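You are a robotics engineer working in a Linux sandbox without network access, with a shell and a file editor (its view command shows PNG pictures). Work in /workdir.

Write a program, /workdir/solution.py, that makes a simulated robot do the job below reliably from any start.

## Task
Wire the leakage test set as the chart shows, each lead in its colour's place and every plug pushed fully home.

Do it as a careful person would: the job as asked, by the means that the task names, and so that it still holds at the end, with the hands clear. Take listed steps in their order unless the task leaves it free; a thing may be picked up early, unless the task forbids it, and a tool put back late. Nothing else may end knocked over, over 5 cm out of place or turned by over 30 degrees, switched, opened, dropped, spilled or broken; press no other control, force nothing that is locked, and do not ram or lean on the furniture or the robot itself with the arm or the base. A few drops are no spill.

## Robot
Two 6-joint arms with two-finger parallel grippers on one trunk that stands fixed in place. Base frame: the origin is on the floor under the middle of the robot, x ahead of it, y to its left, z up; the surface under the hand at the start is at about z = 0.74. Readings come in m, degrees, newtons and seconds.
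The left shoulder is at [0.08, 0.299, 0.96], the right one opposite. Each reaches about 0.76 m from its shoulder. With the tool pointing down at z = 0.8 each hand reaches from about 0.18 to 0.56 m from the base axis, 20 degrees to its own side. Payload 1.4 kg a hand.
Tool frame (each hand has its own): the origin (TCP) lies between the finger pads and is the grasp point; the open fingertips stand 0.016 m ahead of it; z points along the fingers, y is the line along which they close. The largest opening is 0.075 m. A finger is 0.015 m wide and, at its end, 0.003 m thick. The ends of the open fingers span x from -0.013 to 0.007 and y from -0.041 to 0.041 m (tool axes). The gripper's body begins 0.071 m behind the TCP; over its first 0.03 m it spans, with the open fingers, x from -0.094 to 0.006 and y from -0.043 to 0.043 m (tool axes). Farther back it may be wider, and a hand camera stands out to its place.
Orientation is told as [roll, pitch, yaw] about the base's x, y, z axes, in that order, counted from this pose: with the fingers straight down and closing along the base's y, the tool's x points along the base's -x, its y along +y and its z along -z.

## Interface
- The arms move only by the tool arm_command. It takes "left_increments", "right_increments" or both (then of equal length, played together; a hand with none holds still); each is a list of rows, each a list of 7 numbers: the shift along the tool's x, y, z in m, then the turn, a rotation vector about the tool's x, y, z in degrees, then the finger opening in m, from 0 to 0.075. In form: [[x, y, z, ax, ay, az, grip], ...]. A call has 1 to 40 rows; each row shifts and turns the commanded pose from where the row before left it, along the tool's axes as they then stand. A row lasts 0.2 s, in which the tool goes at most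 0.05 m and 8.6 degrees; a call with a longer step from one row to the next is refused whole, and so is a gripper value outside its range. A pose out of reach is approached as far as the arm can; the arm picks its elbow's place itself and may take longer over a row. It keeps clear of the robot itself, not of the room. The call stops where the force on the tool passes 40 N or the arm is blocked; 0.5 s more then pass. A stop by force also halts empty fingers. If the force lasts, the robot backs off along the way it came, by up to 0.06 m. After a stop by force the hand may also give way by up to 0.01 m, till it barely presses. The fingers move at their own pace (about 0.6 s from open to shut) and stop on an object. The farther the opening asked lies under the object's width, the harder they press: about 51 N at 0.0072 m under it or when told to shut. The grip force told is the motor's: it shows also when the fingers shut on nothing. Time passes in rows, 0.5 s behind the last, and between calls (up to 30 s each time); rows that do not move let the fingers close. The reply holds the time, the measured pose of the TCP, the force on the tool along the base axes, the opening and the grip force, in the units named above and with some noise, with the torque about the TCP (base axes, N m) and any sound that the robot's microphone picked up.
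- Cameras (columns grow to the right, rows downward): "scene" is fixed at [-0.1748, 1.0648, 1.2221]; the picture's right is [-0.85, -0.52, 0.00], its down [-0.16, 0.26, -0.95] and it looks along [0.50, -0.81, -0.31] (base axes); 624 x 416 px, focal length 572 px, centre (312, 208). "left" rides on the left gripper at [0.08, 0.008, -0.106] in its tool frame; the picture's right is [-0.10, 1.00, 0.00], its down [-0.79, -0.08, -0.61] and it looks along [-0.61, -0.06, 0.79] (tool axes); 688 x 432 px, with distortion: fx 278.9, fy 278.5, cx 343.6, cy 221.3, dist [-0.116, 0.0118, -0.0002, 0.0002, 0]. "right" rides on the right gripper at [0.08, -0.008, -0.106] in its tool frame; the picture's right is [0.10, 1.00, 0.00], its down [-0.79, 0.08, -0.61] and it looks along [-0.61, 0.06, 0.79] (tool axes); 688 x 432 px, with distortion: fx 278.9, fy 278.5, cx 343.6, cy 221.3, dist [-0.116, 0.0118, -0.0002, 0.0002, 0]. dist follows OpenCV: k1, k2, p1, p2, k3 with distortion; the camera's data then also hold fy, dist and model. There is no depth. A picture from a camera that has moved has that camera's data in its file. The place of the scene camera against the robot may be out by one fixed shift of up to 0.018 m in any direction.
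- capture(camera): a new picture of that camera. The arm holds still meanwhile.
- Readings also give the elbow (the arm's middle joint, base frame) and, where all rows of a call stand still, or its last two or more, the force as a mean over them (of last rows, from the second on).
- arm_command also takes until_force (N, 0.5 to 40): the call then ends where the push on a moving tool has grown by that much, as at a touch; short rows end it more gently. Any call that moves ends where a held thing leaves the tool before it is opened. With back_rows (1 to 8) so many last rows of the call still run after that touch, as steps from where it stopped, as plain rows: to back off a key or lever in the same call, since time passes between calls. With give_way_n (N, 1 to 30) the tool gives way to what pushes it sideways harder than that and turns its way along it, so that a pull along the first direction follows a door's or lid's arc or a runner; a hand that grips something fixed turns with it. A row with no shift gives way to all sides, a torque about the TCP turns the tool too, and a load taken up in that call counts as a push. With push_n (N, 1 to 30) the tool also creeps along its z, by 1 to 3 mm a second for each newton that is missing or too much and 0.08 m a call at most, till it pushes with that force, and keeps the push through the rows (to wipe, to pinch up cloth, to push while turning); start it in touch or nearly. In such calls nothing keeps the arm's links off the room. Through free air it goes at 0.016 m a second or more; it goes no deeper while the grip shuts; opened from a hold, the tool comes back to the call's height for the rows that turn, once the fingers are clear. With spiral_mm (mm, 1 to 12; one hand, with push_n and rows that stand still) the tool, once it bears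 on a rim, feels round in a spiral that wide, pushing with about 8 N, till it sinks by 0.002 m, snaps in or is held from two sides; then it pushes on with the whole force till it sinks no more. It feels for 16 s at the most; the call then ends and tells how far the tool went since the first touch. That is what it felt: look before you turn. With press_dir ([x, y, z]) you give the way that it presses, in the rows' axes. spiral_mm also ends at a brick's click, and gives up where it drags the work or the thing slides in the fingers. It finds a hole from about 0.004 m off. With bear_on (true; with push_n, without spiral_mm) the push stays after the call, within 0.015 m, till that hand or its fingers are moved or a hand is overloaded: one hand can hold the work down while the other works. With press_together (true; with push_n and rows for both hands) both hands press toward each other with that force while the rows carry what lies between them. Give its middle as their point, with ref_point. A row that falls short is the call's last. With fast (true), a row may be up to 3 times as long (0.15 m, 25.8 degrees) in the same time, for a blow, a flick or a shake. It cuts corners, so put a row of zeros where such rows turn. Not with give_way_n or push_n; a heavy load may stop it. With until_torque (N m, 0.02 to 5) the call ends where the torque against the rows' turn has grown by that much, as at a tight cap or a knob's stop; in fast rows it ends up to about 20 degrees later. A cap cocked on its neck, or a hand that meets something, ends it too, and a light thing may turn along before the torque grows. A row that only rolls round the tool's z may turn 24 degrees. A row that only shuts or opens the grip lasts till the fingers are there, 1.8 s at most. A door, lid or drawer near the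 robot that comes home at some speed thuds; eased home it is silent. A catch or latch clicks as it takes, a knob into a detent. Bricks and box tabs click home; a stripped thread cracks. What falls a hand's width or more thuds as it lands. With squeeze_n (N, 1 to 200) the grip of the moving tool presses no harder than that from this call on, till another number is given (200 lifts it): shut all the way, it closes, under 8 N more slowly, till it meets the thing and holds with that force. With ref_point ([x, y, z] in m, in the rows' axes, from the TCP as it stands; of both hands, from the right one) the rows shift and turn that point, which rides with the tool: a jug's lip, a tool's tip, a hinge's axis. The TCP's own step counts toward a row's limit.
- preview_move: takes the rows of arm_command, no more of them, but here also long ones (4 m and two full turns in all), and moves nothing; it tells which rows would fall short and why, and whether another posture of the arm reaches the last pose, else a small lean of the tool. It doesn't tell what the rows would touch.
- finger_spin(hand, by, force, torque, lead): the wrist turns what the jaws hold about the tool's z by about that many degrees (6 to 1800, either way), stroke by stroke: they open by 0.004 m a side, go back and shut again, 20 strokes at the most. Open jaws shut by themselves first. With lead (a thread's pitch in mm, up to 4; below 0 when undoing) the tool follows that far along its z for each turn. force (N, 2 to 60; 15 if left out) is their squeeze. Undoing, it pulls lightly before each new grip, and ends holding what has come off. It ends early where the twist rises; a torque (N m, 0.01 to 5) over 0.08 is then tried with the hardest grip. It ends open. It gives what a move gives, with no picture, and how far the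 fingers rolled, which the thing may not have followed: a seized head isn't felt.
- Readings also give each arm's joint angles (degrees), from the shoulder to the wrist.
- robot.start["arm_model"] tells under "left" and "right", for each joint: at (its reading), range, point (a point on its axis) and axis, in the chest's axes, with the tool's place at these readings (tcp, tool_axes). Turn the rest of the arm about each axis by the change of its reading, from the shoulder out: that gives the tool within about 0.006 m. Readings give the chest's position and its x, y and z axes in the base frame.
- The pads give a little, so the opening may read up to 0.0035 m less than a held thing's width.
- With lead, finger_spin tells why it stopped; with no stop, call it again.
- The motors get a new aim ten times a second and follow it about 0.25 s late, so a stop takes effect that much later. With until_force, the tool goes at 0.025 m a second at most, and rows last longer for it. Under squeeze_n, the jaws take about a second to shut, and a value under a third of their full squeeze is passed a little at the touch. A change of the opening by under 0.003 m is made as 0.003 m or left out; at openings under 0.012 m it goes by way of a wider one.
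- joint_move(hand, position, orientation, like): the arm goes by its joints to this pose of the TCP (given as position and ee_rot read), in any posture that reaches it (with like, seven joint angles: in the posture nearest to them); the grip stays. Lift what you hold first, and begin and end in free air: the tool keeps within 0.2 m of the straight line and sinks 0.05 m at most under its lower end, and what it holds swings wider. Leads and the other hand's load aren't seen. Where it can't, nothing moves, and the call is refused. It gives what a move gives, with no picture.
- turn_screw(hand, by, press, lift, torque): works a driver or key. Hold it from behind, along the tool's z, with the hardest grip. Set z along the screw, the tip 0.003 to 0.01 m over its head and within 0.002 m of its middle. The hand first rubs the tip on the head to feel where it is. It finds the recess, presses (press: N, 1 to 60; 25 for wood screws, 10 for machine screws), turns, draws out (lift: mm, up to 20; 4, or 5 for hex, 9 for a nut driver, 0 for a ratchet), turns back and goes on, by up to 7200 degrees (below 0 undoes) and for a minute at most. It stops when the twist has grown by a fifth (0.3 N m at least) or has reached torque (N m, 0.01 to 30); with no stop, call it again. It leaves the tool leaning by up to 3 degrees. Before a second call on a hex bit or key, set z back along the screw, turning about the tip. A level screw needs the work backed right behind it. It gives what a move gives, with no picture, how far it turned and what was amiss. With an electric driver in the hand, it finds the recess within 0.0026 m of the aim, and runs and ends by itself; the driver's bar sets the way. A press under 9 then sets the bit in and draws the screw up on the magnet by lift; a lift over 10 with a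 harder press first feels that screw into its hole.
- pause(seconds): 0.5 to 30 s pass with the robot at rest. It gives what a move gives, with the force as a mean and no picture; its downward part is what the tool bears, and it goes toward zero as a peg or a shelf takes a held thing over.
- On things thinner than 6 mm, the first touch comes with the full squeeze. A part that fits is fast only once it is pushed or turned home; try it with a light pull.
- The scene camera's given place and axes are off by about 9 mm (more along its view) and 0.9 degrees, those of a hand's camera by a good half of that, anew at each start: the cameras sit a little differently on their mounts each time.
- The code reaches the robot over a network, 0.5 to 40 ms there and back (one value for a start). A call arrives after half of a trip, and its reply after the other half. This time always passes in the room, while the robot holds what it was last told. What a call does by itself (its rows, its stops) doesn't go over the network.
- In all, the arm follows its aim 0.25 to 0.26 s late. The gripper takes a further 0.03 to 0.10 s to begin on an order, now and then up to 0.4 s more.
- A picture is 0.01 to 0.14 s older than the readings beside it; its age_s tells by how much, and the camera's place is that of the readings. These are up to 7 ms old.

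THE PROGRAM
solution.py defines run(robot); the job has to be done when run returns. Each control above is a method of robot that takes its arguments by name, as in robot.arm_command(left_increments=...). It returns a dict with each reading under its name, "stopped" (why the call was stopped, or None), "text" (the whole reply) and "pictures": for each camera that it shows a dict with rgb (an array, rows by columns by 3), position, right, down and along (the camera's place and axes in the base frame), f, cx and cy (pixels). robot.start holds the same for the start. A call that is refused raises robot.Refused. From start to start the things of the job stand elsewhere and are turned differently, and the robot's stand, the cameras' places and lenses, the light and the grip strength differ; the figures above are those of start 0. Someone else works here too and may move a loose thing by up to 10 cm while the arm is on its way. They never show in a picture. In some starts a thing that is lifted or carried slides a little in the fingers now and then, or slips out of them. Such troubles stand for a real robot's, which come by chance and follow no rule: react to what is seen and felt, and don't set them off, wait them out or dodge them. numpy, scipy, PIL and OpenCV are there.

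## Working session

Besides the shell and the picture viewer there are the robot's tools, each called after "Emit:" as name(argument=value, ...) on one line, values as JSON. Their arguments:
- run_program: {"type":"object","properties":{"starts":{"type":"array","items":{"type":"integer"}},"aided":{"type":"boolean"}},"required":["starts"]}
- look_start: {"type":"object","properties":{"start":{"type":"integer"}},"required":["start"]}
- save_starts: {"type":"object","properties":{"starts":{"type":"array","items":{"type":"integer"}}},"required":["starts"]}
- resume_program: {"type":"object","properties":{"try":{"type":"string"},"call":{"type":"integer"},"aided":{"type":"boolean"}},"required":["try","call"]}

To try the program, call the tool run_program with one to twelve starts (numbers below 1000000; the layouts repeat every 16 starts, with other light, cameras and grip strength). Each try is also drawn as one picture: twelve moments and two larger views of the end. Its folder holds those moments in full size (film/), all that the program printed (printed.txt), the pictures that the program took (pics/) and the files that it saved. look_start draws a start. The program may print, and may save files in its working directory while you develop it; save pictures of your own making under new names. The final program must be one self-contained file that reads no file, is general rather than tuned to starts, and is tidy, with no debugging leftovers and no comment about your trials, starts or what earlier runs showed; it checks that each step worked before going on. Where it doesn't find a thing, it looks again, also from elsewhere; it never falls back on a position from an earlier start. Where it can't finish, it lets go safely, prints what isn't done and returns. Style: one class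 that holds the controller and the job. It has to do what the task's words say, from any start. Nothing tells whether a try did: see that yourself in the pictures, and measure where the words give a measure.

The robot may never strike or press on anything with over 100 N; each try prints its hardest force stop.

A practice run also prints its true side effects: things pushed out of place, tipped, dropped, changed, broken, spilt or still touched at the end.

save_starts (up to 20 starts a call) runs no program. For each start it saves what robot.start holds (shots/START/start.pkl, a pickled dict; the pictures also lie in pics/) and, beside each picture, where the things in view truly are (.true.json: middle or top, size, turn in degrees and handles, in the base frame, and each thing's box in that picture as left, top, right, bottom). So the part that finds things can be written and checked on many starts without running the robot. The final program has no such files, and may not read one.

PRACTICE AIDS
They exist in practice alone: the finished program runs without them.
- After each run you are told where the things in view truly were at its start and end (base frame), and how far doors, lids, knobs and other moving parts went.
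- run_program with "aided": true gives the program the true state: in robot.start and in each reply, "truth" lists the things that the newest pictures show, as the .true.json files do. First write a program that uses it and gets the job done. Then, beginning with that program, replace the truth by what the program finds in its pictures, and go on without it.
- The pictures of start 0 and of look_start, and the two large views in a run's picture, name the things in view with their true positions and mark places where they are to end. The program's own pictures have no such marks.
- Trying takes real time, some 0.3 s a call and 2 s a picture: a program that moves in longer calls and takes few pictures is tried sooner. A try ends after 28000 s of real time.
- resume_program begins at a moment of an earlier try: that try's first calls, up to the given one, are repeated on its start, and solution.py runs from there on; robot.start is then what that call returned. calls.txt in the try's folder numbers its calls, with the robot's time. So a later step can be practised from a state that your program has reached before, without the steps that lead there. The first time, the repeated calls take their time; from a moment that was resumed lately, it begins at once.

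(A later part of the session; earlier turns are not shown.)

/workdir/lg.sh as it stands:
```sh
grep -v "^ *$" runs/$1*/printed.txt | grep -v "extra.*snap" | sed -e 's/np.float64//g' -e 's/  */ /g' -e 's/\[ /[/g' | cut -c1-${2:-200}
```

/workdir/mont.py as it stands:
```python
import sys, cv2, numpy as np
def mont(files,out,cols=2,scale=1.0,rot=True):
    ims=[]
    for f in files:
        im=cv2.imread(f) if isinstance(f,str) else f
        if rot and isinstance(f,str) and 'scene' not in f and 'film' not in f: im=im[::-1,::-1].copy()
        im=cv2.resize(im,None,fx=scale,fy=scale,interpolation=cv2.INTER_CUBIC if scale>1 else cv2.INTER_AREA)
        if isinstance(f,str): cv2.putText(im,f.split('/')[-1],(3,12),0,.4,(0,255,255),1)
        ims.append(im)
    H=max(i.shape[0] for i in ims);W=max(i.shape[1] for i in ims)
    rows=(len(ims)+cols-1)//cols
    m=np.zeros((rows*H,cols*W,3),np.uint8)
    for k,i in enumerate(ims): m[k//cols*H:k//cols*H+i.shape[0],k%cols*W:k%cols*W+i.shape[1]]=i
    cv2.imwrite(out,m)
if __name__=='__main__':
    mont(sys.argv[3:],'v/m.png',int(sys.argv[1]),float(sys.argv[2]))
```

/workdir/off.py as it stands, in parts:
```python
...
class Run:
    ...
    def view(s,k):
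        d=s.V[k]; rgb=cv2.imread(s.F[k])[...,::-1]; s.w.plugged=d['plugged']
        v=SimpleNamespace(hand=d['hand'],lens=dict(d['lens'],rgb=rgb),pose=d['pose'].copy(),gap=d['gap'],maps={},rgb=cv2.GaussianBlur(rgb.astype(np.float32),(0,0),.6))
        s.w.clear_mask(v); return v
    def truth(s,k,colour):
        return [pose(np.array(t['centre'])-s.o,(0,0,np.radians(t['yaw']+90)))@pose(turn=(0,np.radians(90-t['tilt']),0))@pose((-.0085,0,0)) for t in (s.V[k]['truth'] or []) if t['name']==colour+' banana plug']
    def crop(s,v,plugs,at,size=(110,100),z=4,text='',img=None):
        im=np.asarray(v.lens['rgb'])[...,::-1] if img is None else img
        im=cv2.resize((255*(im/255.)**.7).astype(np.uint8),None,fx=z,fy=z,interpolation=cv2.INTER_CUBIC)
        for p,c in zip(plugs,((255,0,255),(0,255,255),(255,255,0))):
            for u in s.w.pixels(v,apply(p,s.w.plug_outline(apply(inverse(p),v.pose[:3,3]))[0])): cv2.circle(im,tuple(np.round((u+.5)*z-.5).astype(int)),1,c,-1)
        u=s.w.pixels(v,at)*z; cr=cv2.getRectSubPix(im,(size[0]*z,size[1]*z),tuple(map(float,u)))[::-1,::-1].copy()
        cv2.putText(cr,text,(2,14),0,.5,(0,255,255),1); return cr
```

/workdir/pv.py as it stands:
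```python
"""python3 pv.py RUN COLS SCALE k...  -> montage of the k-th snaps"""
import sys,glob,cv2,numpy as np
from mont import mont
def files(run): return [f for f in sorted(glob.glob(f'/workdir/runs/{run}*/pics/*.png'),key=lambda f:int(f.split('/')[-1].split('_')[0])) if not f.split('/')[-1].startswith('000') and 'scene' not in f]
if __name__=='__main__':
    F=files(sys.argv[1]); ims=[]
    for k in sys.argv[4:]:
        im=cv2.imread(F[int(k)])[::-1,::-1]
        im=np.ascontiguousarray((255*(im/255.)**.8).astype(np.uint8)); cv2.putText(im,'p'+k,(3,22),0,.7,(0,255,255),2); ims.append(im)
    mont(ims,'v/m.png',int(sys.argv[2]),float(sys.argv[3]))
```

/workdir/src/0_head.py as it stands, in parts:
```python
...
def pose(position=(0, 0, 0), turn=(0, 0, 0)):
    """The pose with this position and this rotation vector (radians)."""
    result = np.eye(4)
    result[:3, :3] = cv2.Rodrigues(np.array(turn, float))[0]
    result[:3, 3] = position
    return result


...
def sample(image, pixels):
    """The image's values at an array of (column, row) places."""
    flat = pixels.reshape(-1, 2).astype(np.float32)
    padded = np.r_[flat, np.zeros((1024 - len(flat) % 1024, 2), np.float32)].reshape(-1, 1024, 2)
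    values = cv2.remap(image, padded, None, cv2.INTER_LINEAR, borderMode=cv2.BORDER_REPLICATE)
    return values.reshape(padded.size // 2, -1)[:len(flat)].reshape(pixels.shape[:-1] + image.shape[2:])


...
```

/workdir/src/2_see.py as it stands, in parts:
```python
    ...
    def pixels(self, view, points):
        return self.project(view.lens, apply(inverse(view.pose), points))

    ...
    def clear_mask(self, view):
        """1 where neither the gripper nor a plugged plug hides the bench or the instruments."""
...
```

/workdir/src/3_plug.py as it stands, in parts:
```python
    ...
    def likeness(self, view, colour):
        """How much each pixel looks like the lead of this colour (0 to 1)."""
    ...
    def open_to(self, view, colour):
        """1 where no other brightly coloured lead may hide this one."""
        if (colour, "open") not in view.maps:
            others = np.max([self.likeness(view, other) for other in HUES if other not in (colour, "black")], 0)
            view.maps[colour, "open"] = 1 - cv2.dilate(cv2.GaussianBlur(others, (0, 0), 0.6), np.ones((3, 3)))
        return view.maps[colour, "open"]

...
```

```bash
cd /workdir; sed -n 53,70p runs/012_start1/calls.txt | cut -c1-330; ./lg.sh 012 170 | sed -n 130,391p | grep -v "near\|found\|slide" | head -150
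```

```text
53 71.5 s capture
54 75.6 s arm_command
55 75.6 s capture
56 76.8 s arm_command
57 78.8 s arm_command
58 79.8 s arm_command
59 80.7 s arm_command
60 81.7 s arm_command
61 82.8 s arm_command
62 84.4 s arm_command
63 85.3 s arm_command
64 86.1 s arm_command
65 87.2 s arm_command
66 87.3 s capture
67 88.5 s arm_command
68 90.5 s arm_command
69 91.8 s arm_command
70 94.2 s arm_command
green 7 left 0 28 True
 hover green n593 p88 [-85.4 8.2 6.9] h4 p0.1 q0.961 gap24.0 err [1.1 -0.2 -0.1] -0 tilt 90
 way [0.31 0.33 0.05 0.04 0.1 0.04 0.04 0.13 0.05 0.19 0.04 0.04 0.04 0.05 0.06]
 shut green n611 p89 [-85.6 10.5 7. ] h4 p-0.0 q0.003 gap12.9 err [-0.1 1.1 -0. ] 1 tilt 90
 lifted green n613 p90 [-101.4 8.2 43. ] h4 p-0.3 q0.000 gap12.9 err [1. 0.8 -0.1] 1 tilt 89
 hidden 0.65
green 7 left 0 28 True
 hover green n623 p93 [-99. 3.7 7. ] h3 p0.3 q0.974 gap24.3 err [1.5 0.2 0.1] -1 tilt 90
 way [0.31 0.33 0.06 0.04 0.1 0.04 0.04 0.16 0.06 0.24 0.34 0.04 0.05 0.05 0.05]
 shut green n642 p94 [-99.2 7. 7. ] h4 p0.0 q0.004 gap0.0 err [3.2 -20.4 -0. ] -9 tilt 90
green 7 left 0 28 True
 hover green n651 p97 [-99.3 34.3 6.9] h15 p0.1 q0.961 gap24.0 err [0.9 0.5 -0.1] -0 tilt 90
 way [0.31 0.33 0.04 0.34 0.19 0.04 0.04 0.11 0.05 0.22 0.34 0.04 0.05 0.06 0.15]
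 shut green n669 p98 [-99.8 36.1 7. ] h15 p-0.0 q0.004 gap0.0 err [4.5 -17.7 -0. ] -8 tilt 90
green 7 left 0 28 True
 hover green n678 p101 [-100.6 55.1 6.8] h20 p0.1 q0.947 gap24.0 err [1.4 0.1 -0.2] -2 tilt 90
 way [0.31 0.33 0.04 0.34 0.22 0.04 0.04 0.1 0.05 0.21 0.34 0.34 0.04 0.05 0.24]
 [stop] 693 stopped in row 2 (left hand): the force on the tool passed its limit at 48 N (the readings are from after the stop); the commanded pose is now the measured on
 shut green n695 p102 [-98.4 54.1 7. ] h20 p0.0 q0.017 gap0.0 err [-1.4 0.9 -0. ] -3 tilt 90
green 7 left 0 28 True
 hover green n704 p105 [-96.3 53.2 6.9] h21 p-0.2 q0.961 gap24.6 err [0.6 0.3 -0.2] -1 tilt 90
 way [0.31 0.33 0.35 0.34 0.16 0.04 0.04 0.12 0.05 0.19 0.34 0.34 0.05 0.05 0.15]
 shut green n726 p106 [-97.4 56. 7. ] h21 p0.0 q0.004 gap12.9 err [-4.5 0. -0. ] 1 tilt 91
 lifted green n728 p107 [-111.2 47.7 44. ] h21 p-0.6 q0.000 gap12.9 err [-4.3 -0.2 -0.1] 1 tilt 90
 hidden 0.4
yellow 3 left 0 28 True
 hover yellow n738 p110 [-102.1 -166. 7.1] h-32 p-0.4 q1.000 gap23.7 err [1.1 -0.5 0.1] -0 tilt 90
 way [0.31 0.33 0.44 0.34 0.16 0.35 0.04 0.31 0.05 0.35 0.34 0.34 0.06 0.05 0.06]
 [stop] 761 stopped in row 2 (left hand): the force on the tool passed its limit at 40 N (the readings are from after the stop); the commanded pose is now the measured on
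 shut yellow n762 p111 [-102.5 -166.6 7. ] h-32 p-0.0 q0.004 gap12.9 err [-7.3 5.9 -2. ] -0 tilt 93
 lifted yellow n764 p112 [-116.9 -156.2 42.8] h-32 p-1.0 q0.000 gap12.9 err [-7.6 5.3 -1.4] 0 tilt 92
 hidden 0.09
 stand yellow n766 p113 [-52.8 65.1 41.6] h-0 p-0.4 q0.000 gap12.9 err [-9.3 1.1 -2.5] 1 tilt 92
 press 0/0/0:1.1(8,-1,-12) 4/0/0:1.3(-2,1,-12) 7/0/0:1.5(-2,1,-11) 10/0/0:1.3(-4,0,-5) 12/0/0:1.0(-6,1,-6) False
 stand yellow n814 p118 [-32.8 66. 41.2] h0 p3.7 q0.000 gap12.9 err [-9.3 1. 0.8] 0 tilt 86
 press 0/0/0:-4.3(-9,1,6) 4/0/0:1.3(-7,2,0) 7/0/0:2.1(-9,2,-0) 10/0/0:3.2(-15,1,-0) 12/0/0:3.7(-16,1,-1) False
 stand yellow n872 p124 [-47. 64.9 40.4] h-0 p1.1 q0.000 gap12.9 err [-14.5 0.9 -1.5] -0 tilt 91
 [stop] 894 stopped in row 1 (left hand): the arm was blocked; the commanded pose is now the measured one
 [stop] 920 stopped in row 4 (left hand): the arm was blocked; the commanded pose is now the measured one
 press 0/0/0:-3.4(-14,1,-6) 4/0/0:-2.0(-17,2,-7) 7/0/0:-1.9(-13,1,-8) 10/0/0:-1.9(-16,-1,-4) 12/0/0:-8.8(1,-0,-4) False
 stand yellow n923 p130 [-37.6 65.7 39.8] h0 p2.9 q0.000 gap12.9 err [-12.1 0.8 -0.8] 0 tilt 88
 press 0/0/0:-2.5(-7,1,9) 4/0/0:-1.1(-9,1,11) 7/0/0:-0.9(-13,1,8) 10/0/0:-0.0(-12,0,6) 12/0/0:1.1(-15,0,0) False
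 stand yellow n944 p133 [-50.3 63.4 36.9] h-0 p0.3 q0.000 gap12.9 err [-12.8 1.3 -2. ] 1 tilt 91
 press 0/0/0:-2.2(3,-2,-12) 4/0/0:-1.4(-1,-2,-13) 7/0/0:-1.4(1,-3,-14) 10/0/0:-2.4(-2,-3,-5) 12/0/0:-2.7(-3,-1,-4) False
 stand yellow n1002 p139 [-33.3 66.2 42. ] h0 p3.5 q0.000 gap12.9 err [-9.8 1.3 1.5] 0 tilt 86
 [stop] 1056 stopped in row 4 (left hand): the arm was blocked; the commanded pose is now the measured one
 press 0/0/0:-6.0(-21,-1,4) 4/0/0:-5.9(-25,-0,6) 7/0/0:-6.0(-18,-1,3) 10/0/0:-21.2(-2,0,-1) False
yellow 3 left 0 28 True
 hover yellow n1070 p147 [-91.1 -167.3 7. ] h-46 p-1.3 q0.921 gap24.0 err [0.8 -1.4 -1.2] -0 tilt 86
 way [0.01 0.03 0.08 0.04 0.09 0.05 0.05 0.25 0.06 0.26 0.04 0.04 0.05 0.05 0.05]
 shut yellow n1086 p148 [-87.9 -170. 7. ] h-46 p0.0 q0.003 gap12.9 err [-4. 1.9 -2. ] 1 tilt 89
 lifted yellow n1088 p149 [-96.1 -159.9 42.6] h-46 p0.7 q0.000 gap12.9 err [-2.2 4. -1.3] 1 tilt 90
 hidden 0.31
yellow 8 left 0 28 True
 hover yellow n1098 p152 [-122.3 -199.7 7.4] h-66 p0.4 q0.922 gap24.3 err [0.2 -0.4 0.4] 0 tilt 90
 way [0.32 0.03 0.06 0.04 0.07 0.05 0.05 0.21 0.05 0.21 0.05 0.04 0.05 0.05 0.05]
 shut yellow n1121 p153 [-125.4 -201.1 7. ] h-66 p-0.0 q0.003 gap13.2 err [-3.9 0.2 -0. ] 1 tilt 90
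 lifted yellow n1123 p154 [-147. -178.5 37.5] h-66 p-3.7 q0.000 gap12.9 err [0.4 2.8 0.9] 1 tilt 87
 hidden 0.01
 stand yellow n1125 p155 [-52.2 -167.3 44.6] h-1 p-0.4 q0.000 gap12.9 err [-1.7 1.6 1.5] 1 tilt 90
 press 0/0/0:-0.8(-5,2,2) 4/0/0:-0.4(-5,-2,4) 7/0/0:0.3(-5,-2,4) 10/0/0:9.5(-10,3,-1) 12/0/0:12.5(-16,0,1) 14/0/0:16.7(-18,0,0) 16/0/0:17.5(-20,-0,1) True
 out 8 [[0.9474, -0.0001], [0.8947, -0.0001], [0.6053, 0.0031]]
 in yellow n1138 p157 [-16. -165.5 40. ] h0 p0.0 q0.000 gap24.0 err [0.5 0.5 -0. ] 0 tilt 90
yellow 3 left 0 28 True
 hover yellow n1145 p160 [-98.2 -161.1 7.1] h-54 p0.0 q0.987 gap24.0 err [-1.2 -2.9 0.1] -0 tilt 90
 way [0.02 0.03 0.08 0.05 0.09 0.05 0.05 0.23 0.06 0.24 0.06 0.05 0.06 0.06 0.06]
 shut yellow n1159 p161 [-99.8 -162.2 7. ] h-54 p-0.0 q0.002 gap12.9 err [-7.8 4.9 0. ] -1 tilt 90
 lifted yellow n1161 p162 [-111.3 -150.1 40.1] h-54 p-0.5 q0.000 gap12.9 err [-5.3 8. 1.1] -1 tilt 90
 hidden 0.01
 stand yellow n1163 p163 [-50.8 64.6 41.7] h-0 p-0.1 q0.000 gap12.9 err [-9.3 0.6 0.6] -0 tilt 90
 press 0/0/0:-1.0(-1,1,6) 4/0/0:0.3(-5,1,8) 7/0/0:1.2(-2,1,5) 10/0/0:4.7(-8,1,4) 12/0/0:6.2(-11,0,4) 14/0/0:7.5(-15,0,3) 16/0/0:11.9(-15,-0,3) 18/0/0:12.3(-21,0,4) True
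 out 3 [[0.9079, -0.0006], [0.9079, -0.0005], [0.5395, 0.0053]]
 in yellow n1225 p169 [-16. 65.5 40. ] h0 p0.0 q0.000 gap24.0 err [0.5 0.5 -0. ] 0 tilt 90
blue 5 left 0 28 True
 hover blue n1232 p172 [-78.4 229.5 7. ] h-12 p0.2 q0.947 gap23.7 err [0.9 -0.2 0.1] 0 tilt 90
 way [0.02 0.03 0.06 0.04 0.07 0.04 0.04 0.15 0.06 0.18 0.04 0.04 0.05 0.05 0.05]
 shut blue n1241 p173 [-78. 231.3 7. ] h-11 p-0.0 q0.004 gap12.9 err [1.3 1.6 -0. ] -0 tilt 90
 lifted blue n1243 p174 [-92.9 234. 43.6] h-12 p-0.4 q0.000 gap12.9 err [1.4 1.2 0.5] 0 tilt 90
 hidden 0.59
blue 5 left 0 28 True
 hover blue n1253 p177 [-93. 231.8 7.1] h-13 p0.7 q0.934 gap24.0 err [1.3 -0.1 0.2] -0 tilt 90
 way [0.31 0.03 0.05 0.04 0.06 0.04 0.04 0.14 0.07 0.16 0.04 0.04 0.05 0.05 0.05]
 [stop] 1269 stopped in row 2 (left hand): the force on the tool passed its limit at 50 N (the readings are from after the stop); the commanded pose is now the measured o
 shut blue n1271 p178 [-89.8 236.9 7. ] h-12 p-0.0 q0.017 gap0.0 err [0.5 4.1 0. ] 2 tilt 90
blue 5 left 0 28 True
 hover blue n1280 p181 [-88.7 232.5 7.1] h-14 p0.6 q0.961 gap24.0 err [1.6 0.5 0.2] 0 tilt 90
 way [0.31 0.33 0.05 0.04 0.06 0.04 0.04 0.14 0.06 0.16 0.04 0.04 0.05 0.05 0.05]
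 shut blue n1298 p182 [-88.1 234.7 7. ] h-14 p-0.0 q0.004 gap0.0 err [-3.9 -24.4 -0. ] -13 tilt 90
blue 5 left 0 28 True
 hover blue n1307 p185 [-81. 272.5 7.1] h7 p0.4 q0.947 gap24.0 err [1.4 0.5 0.2] -0 tilt 90
 way [0.33 0.33 0.42 0.34 0.45 0.04 0.04 0.43 0.05 0.5 0.12 0.04 0.47 0.06 0.42]
 [stop] 1330 stopped in row 1 (left hand): the force on the tool passed its limit at 41 N (the readings are from after the stop); the commanded pose is now the measured o
 shut blue n1331 p186 [-81.3 274.7 7. ] h8 p0.0 q0.004 gap12.9 err [-2.8 0.8 -1. ] -0 tilt 91
 lifted blue n1333 p187 [-97.2 270.5 43.1] h8 p-0.6 q0.000 gap12.9 err [-2.8 0.6 -1. ] -0 tilt 91
 hidden 0.47
blue 5 left 0 28 True
 hover blue n1343 p190 [-91.7 269.7 7.2] h5 p1.0 q0.934 gap24.3 err [0.7 0.5 0.4] 0 tilt 90
 way [0.32 0.33 0.4 0.34 0.51 0.04 0.04 0.41 0.05 0.53 0.05 0.34 0.43 0.05 0.56]
 shut blue n1366 p191 [-91.9 271.9 7. ] h5 p0.0 q0.004 gap12.9 err [-11.5 -0.3 0. ] -1 tilt 90
 lifted blue n1368 p192 [-114.3 263.9 40.9] h5 p-2.4 q0.000 gap12.9 err [-10.8 -0.4 0.5] -1 tilt 88
 hidden 0.25
blue 5 left 0 28 True
 hover blue n1378 p195 [-95.7 267.3 7. ] h5 p0.7 q0.961 gap24.0 err [0.8 1. 0.1] -0 tilt 90
 way [0.32 0.33 0.29 0.34 0.54 0.34 0.04 0.34 0.05 0.57 0.06 0.34 0.29 0.05 0.54]
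 [stop] 1392 stopped in row 4 (left hand): the force on the tool passed its limit at 43 N (the readings are from after the stop); the commanded pose is now the measured o
 [stop] 1393 stopped in row 2 (left hand): the force on the tool passed its limit at 41 N (the readings are from after the stop); the commanded pose is now the measured o
 shut blue n1395 p196 [-95.1 257.9 7. ] h4 p-0.0 q0.017 gap0.0 err [-8.6 -13.4 -0. ] -1 tilt 90
black 4 left 0 28 True
 hover black n1404 p199 [-81.5 91.9 7.2] h18 p1.1 q0.803 gap24.3 err [-0.4 0.6 0.4] -1 tilt 90
 way [0.36 0.75 0.03 0.93 0.04 0.47 0.91 0.05 0.58 0.06 0.04 0.53 0.04 0.42 0.05]
 [stop] 1416 stopped in row 2 (left hand): the force on the tool passed its limit at 51 N (the readings are from after the stop); the commanded pose is now the measured o
 shut black n1418 p200 [-80.4 90.4 7. ] h18 p0.0 q0.017 gap0.0 err [-2.3 -0. -0. ] -1 tilt 90
black 4 left 0 28 True
 hover black n1427 p203 [-77.8 90.8 7.3] h19 p0.8 q0.868 gap23.7 err [0.2 0.6 0.4] -0 tilt 90
 way [0.31 0.33 0.33 0.53 0.04 0.34 0.36 0.05 0.48 0.06 0.04 0.34 0.04 0.08 0.05]
 [stop] 1445 stopped in row 2 (left hand): the force on the tool passed its limit at 42 N (the readings are from after the stop); the commanded pose is now the measured o
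 shut black n1447 p204 [-80.2 92.9 7. ] h18 p-0.0 q0.004 gap12.9 err [-0.1 0.6 -0. ] 0 tilt 90
 lifted black n1449 p205 [-94.7 89.9 41.5] h19 p-0.1 q0.000 gap12.9 err [0.4 0.7 -0.5] -0 tilt 90
 hidden 0.0
 stand black n1451 p206 [-50.7 13. 42.5] h0 p0.2 q0.000 gap12.9 err [0.8 1. -0.4] 0 tilt 90
 press 0/0/0:1.5(-2,-0,1) 4/0/0:4.7(-5,1,-2) 7/0/0:11.1(-1,-1,-2) 10/0/0:13.2(-12,1,-0) 12/0/0:14.4(-14,1,2) 14/0/0:18.2(-12,0,-4) 16/0/0:18.4(-20,1,2) True
 out 4 [[0.8289, -0.0006], [0.8553, -0.0003], [0.8684, -0.0002]]
 in black n1479 p209 [-16. 10.5 40. ] h0 p0.0 q0.000 gap24.0 err [0.5 0.5 -0. ] 0 tilt 90
black 0 left 0 28 True
 hover black n1486 p212 [-80.9 121.7 7.2] h4 p0.6 q0.934 gap24.0 err [0.6 0.3 0.3] -0 tilt 90
 way [0.01 0.03 0.03 0.04 0.04 0.04 0.04 0.05 0.05 0.05 0.04 0.04 0.04 0.05 0.05]
 shut black n1493 p213 [-80.8 121.4 7. ] h4 p0.0 q0.004 gap12.9 err [-1.4 1. -0. ] 1 tilt 90
 lifted black n1495 p214 [-96.9 120.8 43.8] h4 p-0.1 q0.000 gap12.9 err [-0.4 1.4 -0.2] 1 tilt 90
 hidden 0.0
 stand black n1497 p215 [-49.5 205.4 45.3] h0 p-2.3 q0.000 gap12.9 err [0. 1.4 0.9] 1 tilt 90
 press 0/0/0:1.0(-3,-0,1) 4/0/0:3.3(-4,0,-2) 7/0/0:5.5(-7,-0,-3) 10/0/0:9.9(-4,0,-6) 12/0/0:11.2(-11,-1,2) 14/0/0:12.2(-11,1,4) 16/0/0:13.2(-17,-1,-2) 18/0/0:17.1(-19,0,-
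 out 0 [[0.8158, -0.0004], [0.8421, 0.0001], [0.4605, 0.0055]]
 in black n1519 p217 [-16. 205.5 40. ] h0 p0.0 q0.000 gap24.0 err [0.5 0.5 -0. ] 0 tilt 91
 {8: 'yellow', 3: 'yellow', 4: 'black', 0: 'black'}
```

```bash
cd /workdir; export OMP_NUM_THREADS=1; python3 pv.py 012 3 0.62 23 24 27 28 36 40; ls runs/012_start1
```

```text
calls.txt
end.pkl
film
film.png
pics
printed.txt
solution.py
state.pkl
state103.pkl
state1063.pkl
state1091.pkl
state1138.pkl
state1225.pkl
state1246.pkl
state1273.pkl
state1300.pkl
state132.pkl
state1336.pkl
state1371.pkl
state1397.pkl
state1420.pkl
state1479.pkl
state1519.pkl
state160.pkl
state526.pkl
state559.pkl
state586.pkl
state616.pkl
state644.pkl
state671.pkl
state68.pkl
state697.pkl
state731.pkl
views.pkl
```

View /workdir/v/m.png

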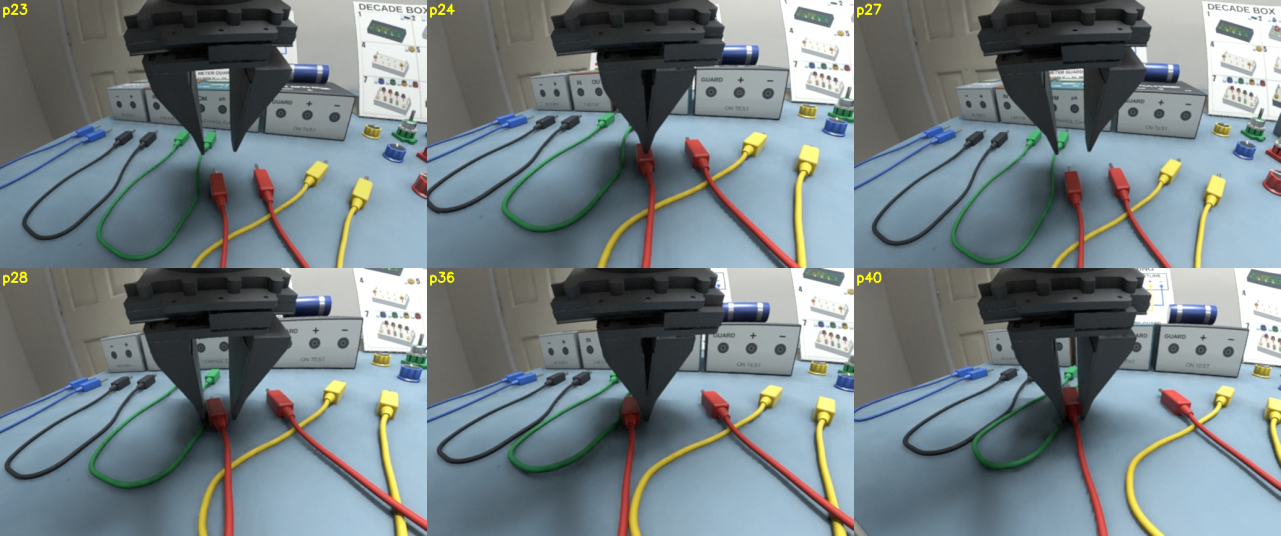

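```bash
cd /workdir; export OMP_NUM_THREADS=1; cat > t6.py <<'E'
from off import *
R=Run('012'); w=R.w; ims=[]
for k,c in ((81,'red'),(90,'green'),(107,'green'),(149,'yellow'),(174,'blue'),(187,'blue'),(205,'black'),(162,'yellow')):
    v=R.view(k); h=v.pose@R.V[k]['tips']; T=min(R.truth(k,c),key=lambda p:np.linalg.norm(p[:3,3]-h[:3,3]))
    ims.append(R.crop(v,[],T[:3,3],(100,90),3,'%d %s'%(k,c)))
    ims.append(R.crop(v,[],T[:3,3],(100,90),3,'like',img=np.dstack([w.likeness(v,c)*255,w.likeness(v,c)*255,255*(1-w.open_to(v,c))])))
mont(ims,'v/m.png',4,1.0)
E
python3 t6.py
```

```text
(no output)
```

View /workdir/v/m.png

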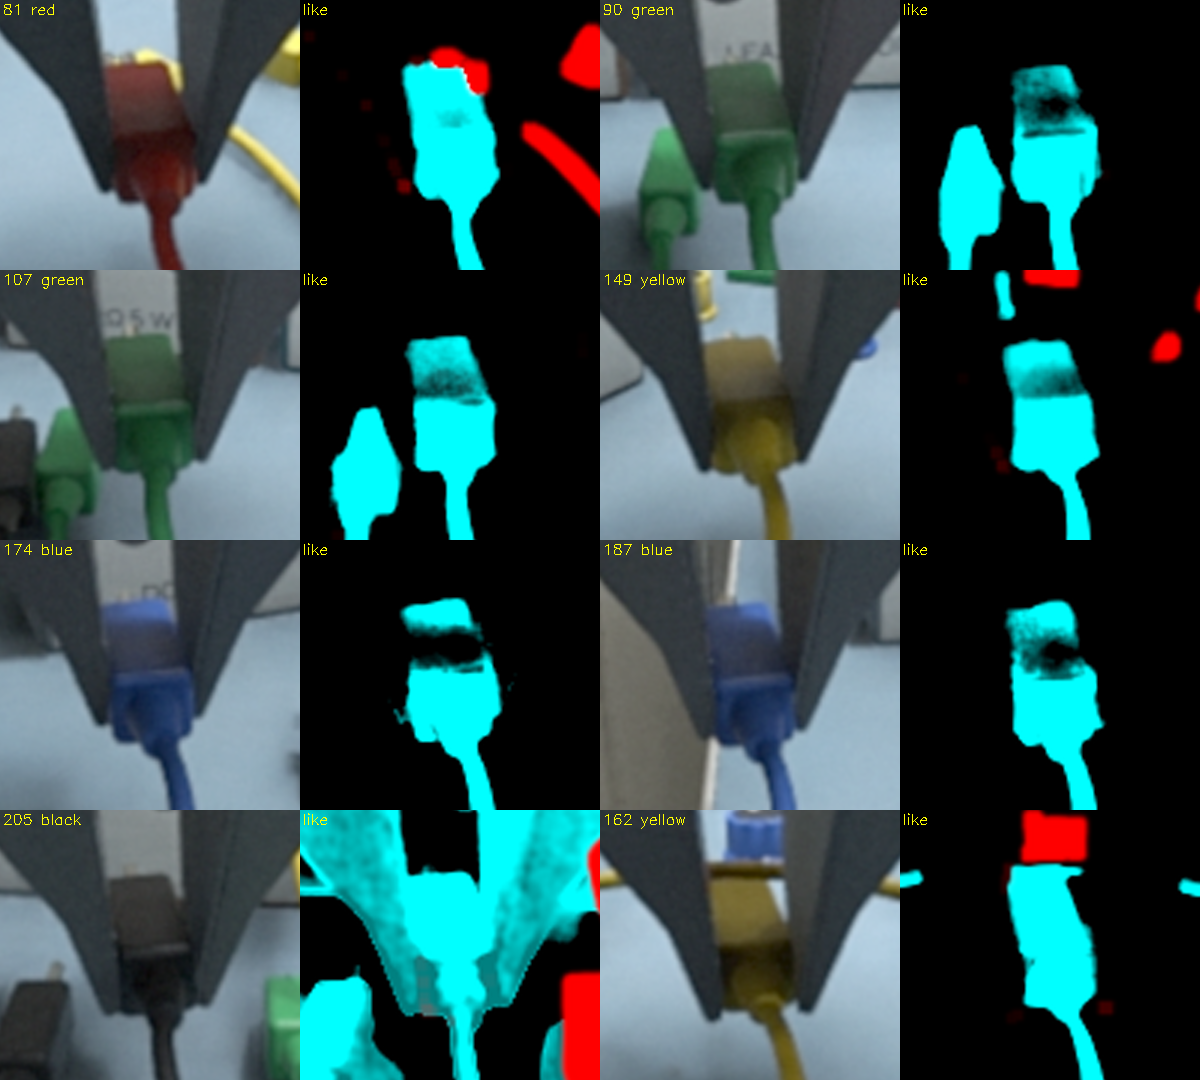

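View /workdir/runs/012_start1/film.png

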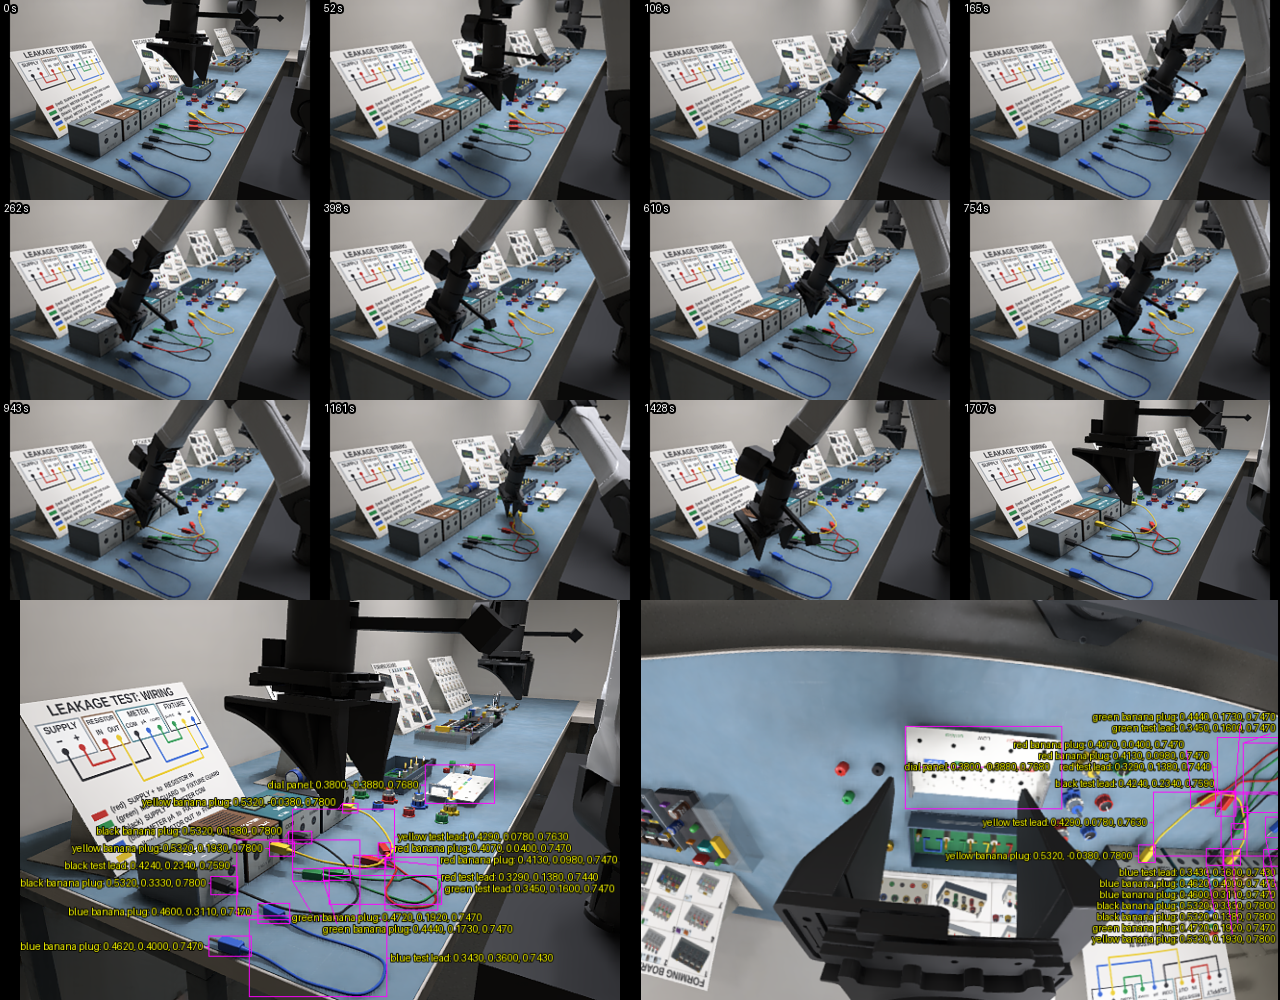

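```bash
cd /workdir; export OMP_NUM_THREADS=1; cat > t6.py <<'E'
from off import *
import json
R=Run('012'); w=R.w
g=np.stack(np.meshgrid(np.arange(0.05,-0.45,-0.001),np.arange(0.5,-0.5,-0.001),[0.0],indexing='ij'),-1)[:,:,0]
ims=[]
for k in (17,18,19,20):
    v=R.view(k); im=sample(v.rgb,w.pixels(v,g))*sample(w.clear_mask(v),w.pixels(v,g))[...,None]
    im=np.ascontiguousarray(im[...,::-1]).astype(np.uint8)
    for x in np.arange(0,-.45,-.1): cv2.line(im,(0,int((.05-x)*1000)),(15,int((.05-x)*1000)),(0,255,255),1); cv2.putText(im,'%.1f'%x,(16,int((.05-x)*1000)),0,.5,(0,255,255))
    for y in np.arange(.4,-.5,-.1): cv2.putText(im,'|%.1f'%y,(int((.5-y)*1000),495),0,.5,(0,255,255))
    ims.append(im)
mont(ims,'v/m.png',2,.7); print(R.o)
E
python3 t6.py
python3 - <<'E'
import json,glob
for s in range(16):
    f=glob.glob(f'/workdir/shots/{s}/**/*scene*.true.json',recursive=True)
    T=json.load(open(f[0])); T=T if isinstance(T,list) else T.get('things',T)
    d={}
    for t in T:
        if 'banana' in t['name']: d.setdefault(t['name'].split()[0],[]).append((round(t['centre'][0],2),round(t['centre'][1],2),round((t['yaw']+270)%360-180)))
    print(s,' '.join(c[:3]+':'+','.join('%.2f/%.2f/%d'%p for p in sorted(d.get(c,[]),key=lambda p:-p[1])) for c in('blue','black','green','red','yellow')))
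print([t['name'] for t in T])
E
```

```text
[0.54  0.128 0.74 ]
0 blu:0.47/0.36/18,0.49/0.32/18 bla:0.40/0.25/-7,0.39/0.21/-7 gre:0.42/0.16/3,0.42/0.11/-4 red:0.46/0.04/-35,0.43/0.01/-33 yel:0.41/-0.04/-9,0.40/-0.09/-9
1 blu:0.47/0.36/-12,0.46/0.31/-12 bla:0.47/0.25/8,0.47/0.20/8 gre:0.49/0.15/4,0.49/0.10/4 red:0.40/0.07/24,0.42/0.02/18 yel:0.44/-0.04/-32,0.42/-0.08/-31
2 blu:0.39/0.30/32,0.41/0.26/31 bla:0.44/0.19/-29,0.42/0.15/-30 gre:0.41/0.09/-17,0.40/0.05/-17 red:0.42/-0.01/-4,0.41/-0.06/-4 yel:0.40/-0.10/22,0.41/-0.14/22
3 blu:0.42/0.19/9,0.43/0.14/7 bla:0.42/0.10/1,0.42/0.05/-5 gre:0.47/0.00/13,0.48/-0.04/13 red:0.43/-0.09/16,0.44/-0.13/16 yel:0.44/-0.21/-12,0.43/-0.26/-13
4 blu:0.42/0.27/32,0.44/0.23/32 bla:0.39/0.15/19,0.41/0.11/6 gre:0.42/0.05/-22,0.39/0.01/-18 red:0.45/-0.04/-19,0.43/-0.09/-19 yel:0.42/-0.16/-29,0.40/-0.20/-29
5 blu:0.39/0.36/-25,0.37/0.32/-25 bla:0.44/0.27/-33,0.41/0.23/-33 gre:0.38/0.16/-17,0.37/0.11/-17 red:0.43/0.04/-21,0.41/-0.00/-21 yel:0.41/-0.07/1,0.41/-0.12/1
6 blu:0.45/0.27/24,0.47/0.23/19 bla:0.49/0.18/7,0.49/0.13/4 gre:0.42/0.07/18,0.43/0.03/18 red:0.42/-0.05/13,0.43/-0.10/13 yel:0.48/-0.16/12,0.49/-0.20/11
7 blu:0.34/0.35/22,0.35/0.31/28 bla:0.36/0.25/-11,0.35/0.21/-11 gre:0.38/0.15/4,0.38/0.10/4 red:0.39/0.06/-10,0.38/0.02/-10 yel:0.42/-0.04/2,0.42/-0.09/2
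8 blu:0.41/0.26/29,0.43/0.22/29 bla:0.40/0.15/11,0.41/0.11/10 gre:0.50/0.08/3,0.50/0.04/3 red:0.47/-0.02/16,0.48/-0.07/16 yel:0.48/-0.12/16,0.49/-0.16/16
9 blu:0.49/0.28/-3,0.49/0.23/-3 bla:0.41/0.15/-20,0.40/0.11/-20 gre:0.46/0.04/24,0.47/-0.01/21 red:0.48/-0.06/3,0.48/-0.11/1 yel:0.42/-0.16/0,0.42/-0.20/0
10 blu:0.43/0.20/-10,0.43/0.15/-10 bla:0.43/0.11/1,0.43/0.07/1 gre:0.41/-0.02/-7,0.40/-0.06/-7 red:0.42/-0.10/12,0.43/-0.15/12 yel:0.38/-0.19/-13,0.37/-0.23/-14
11 blu:0.44/0.21/-18,0.42/0.17/-18 bla:0.41/0.10/14,0.42/0.05/14 gre:0.42/0.01/18,0.43/-0.04/18 red:0.43/-0.11/12,0.43/-0.16/16 yel:0.40/-0.22/0,0.40/-0.27/-5
12 blu:0.38/0.33/1,0.38/0.28/1 bla:0.42/0.19/-8,0.41/0.15/-8 gre:0.41/0.10/27,0.43/0.06/27 red:0.38/-0.00/2,0.38/-0.05/1 yel:0.41/-0.11/-6,0.40/-0.16/-6
13 blu:0.36/0.26/-2,0.36/0.22/-2 bla:0.38/0.16/27,0.40/0.12/28 gre:0.36/0.06/0,0.36/0.02/-9 red:0.39/-0.06/28,0.41/-0.10/28 yel:0.36/-0.14/-14,0.35/-0.19/-14
14 blu:0.48/0.22/1,0.48/0.18/1 bla:0.40/0.10/-1,0.40/0.05/-1 gre:0.47/-0.00/8,0.48/-0.05/8 red:0.40/-0.08/14,0.40/-0.13/12 yel:0.44/-0.20/-11,0.43/-0.24/-12
15 blu:0.39/0.14/19,0.41/0.09/19 bla:0.50/0.13/-6,0.49/0.08/-6 gre:0.47/0.03/3,0.47/-0.01/3 red:0.47/-0.11/-22,0.46/-0.16/-22 yel:0.46/-0.26/-10,0.45/-0.31/-10
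['blue test lead', 'blue banana plug', 'blue banana plug', 'black test lead', 'black banana plug', 'black banana plug', 'green test lead', 'green banana plug', 'green banana plug', 'red test lead', 'red banana plug', 'red banana plug', 'yellow test lead', 'yellow banana plug', 'yellow banana plug', 'green pointer knob']
```

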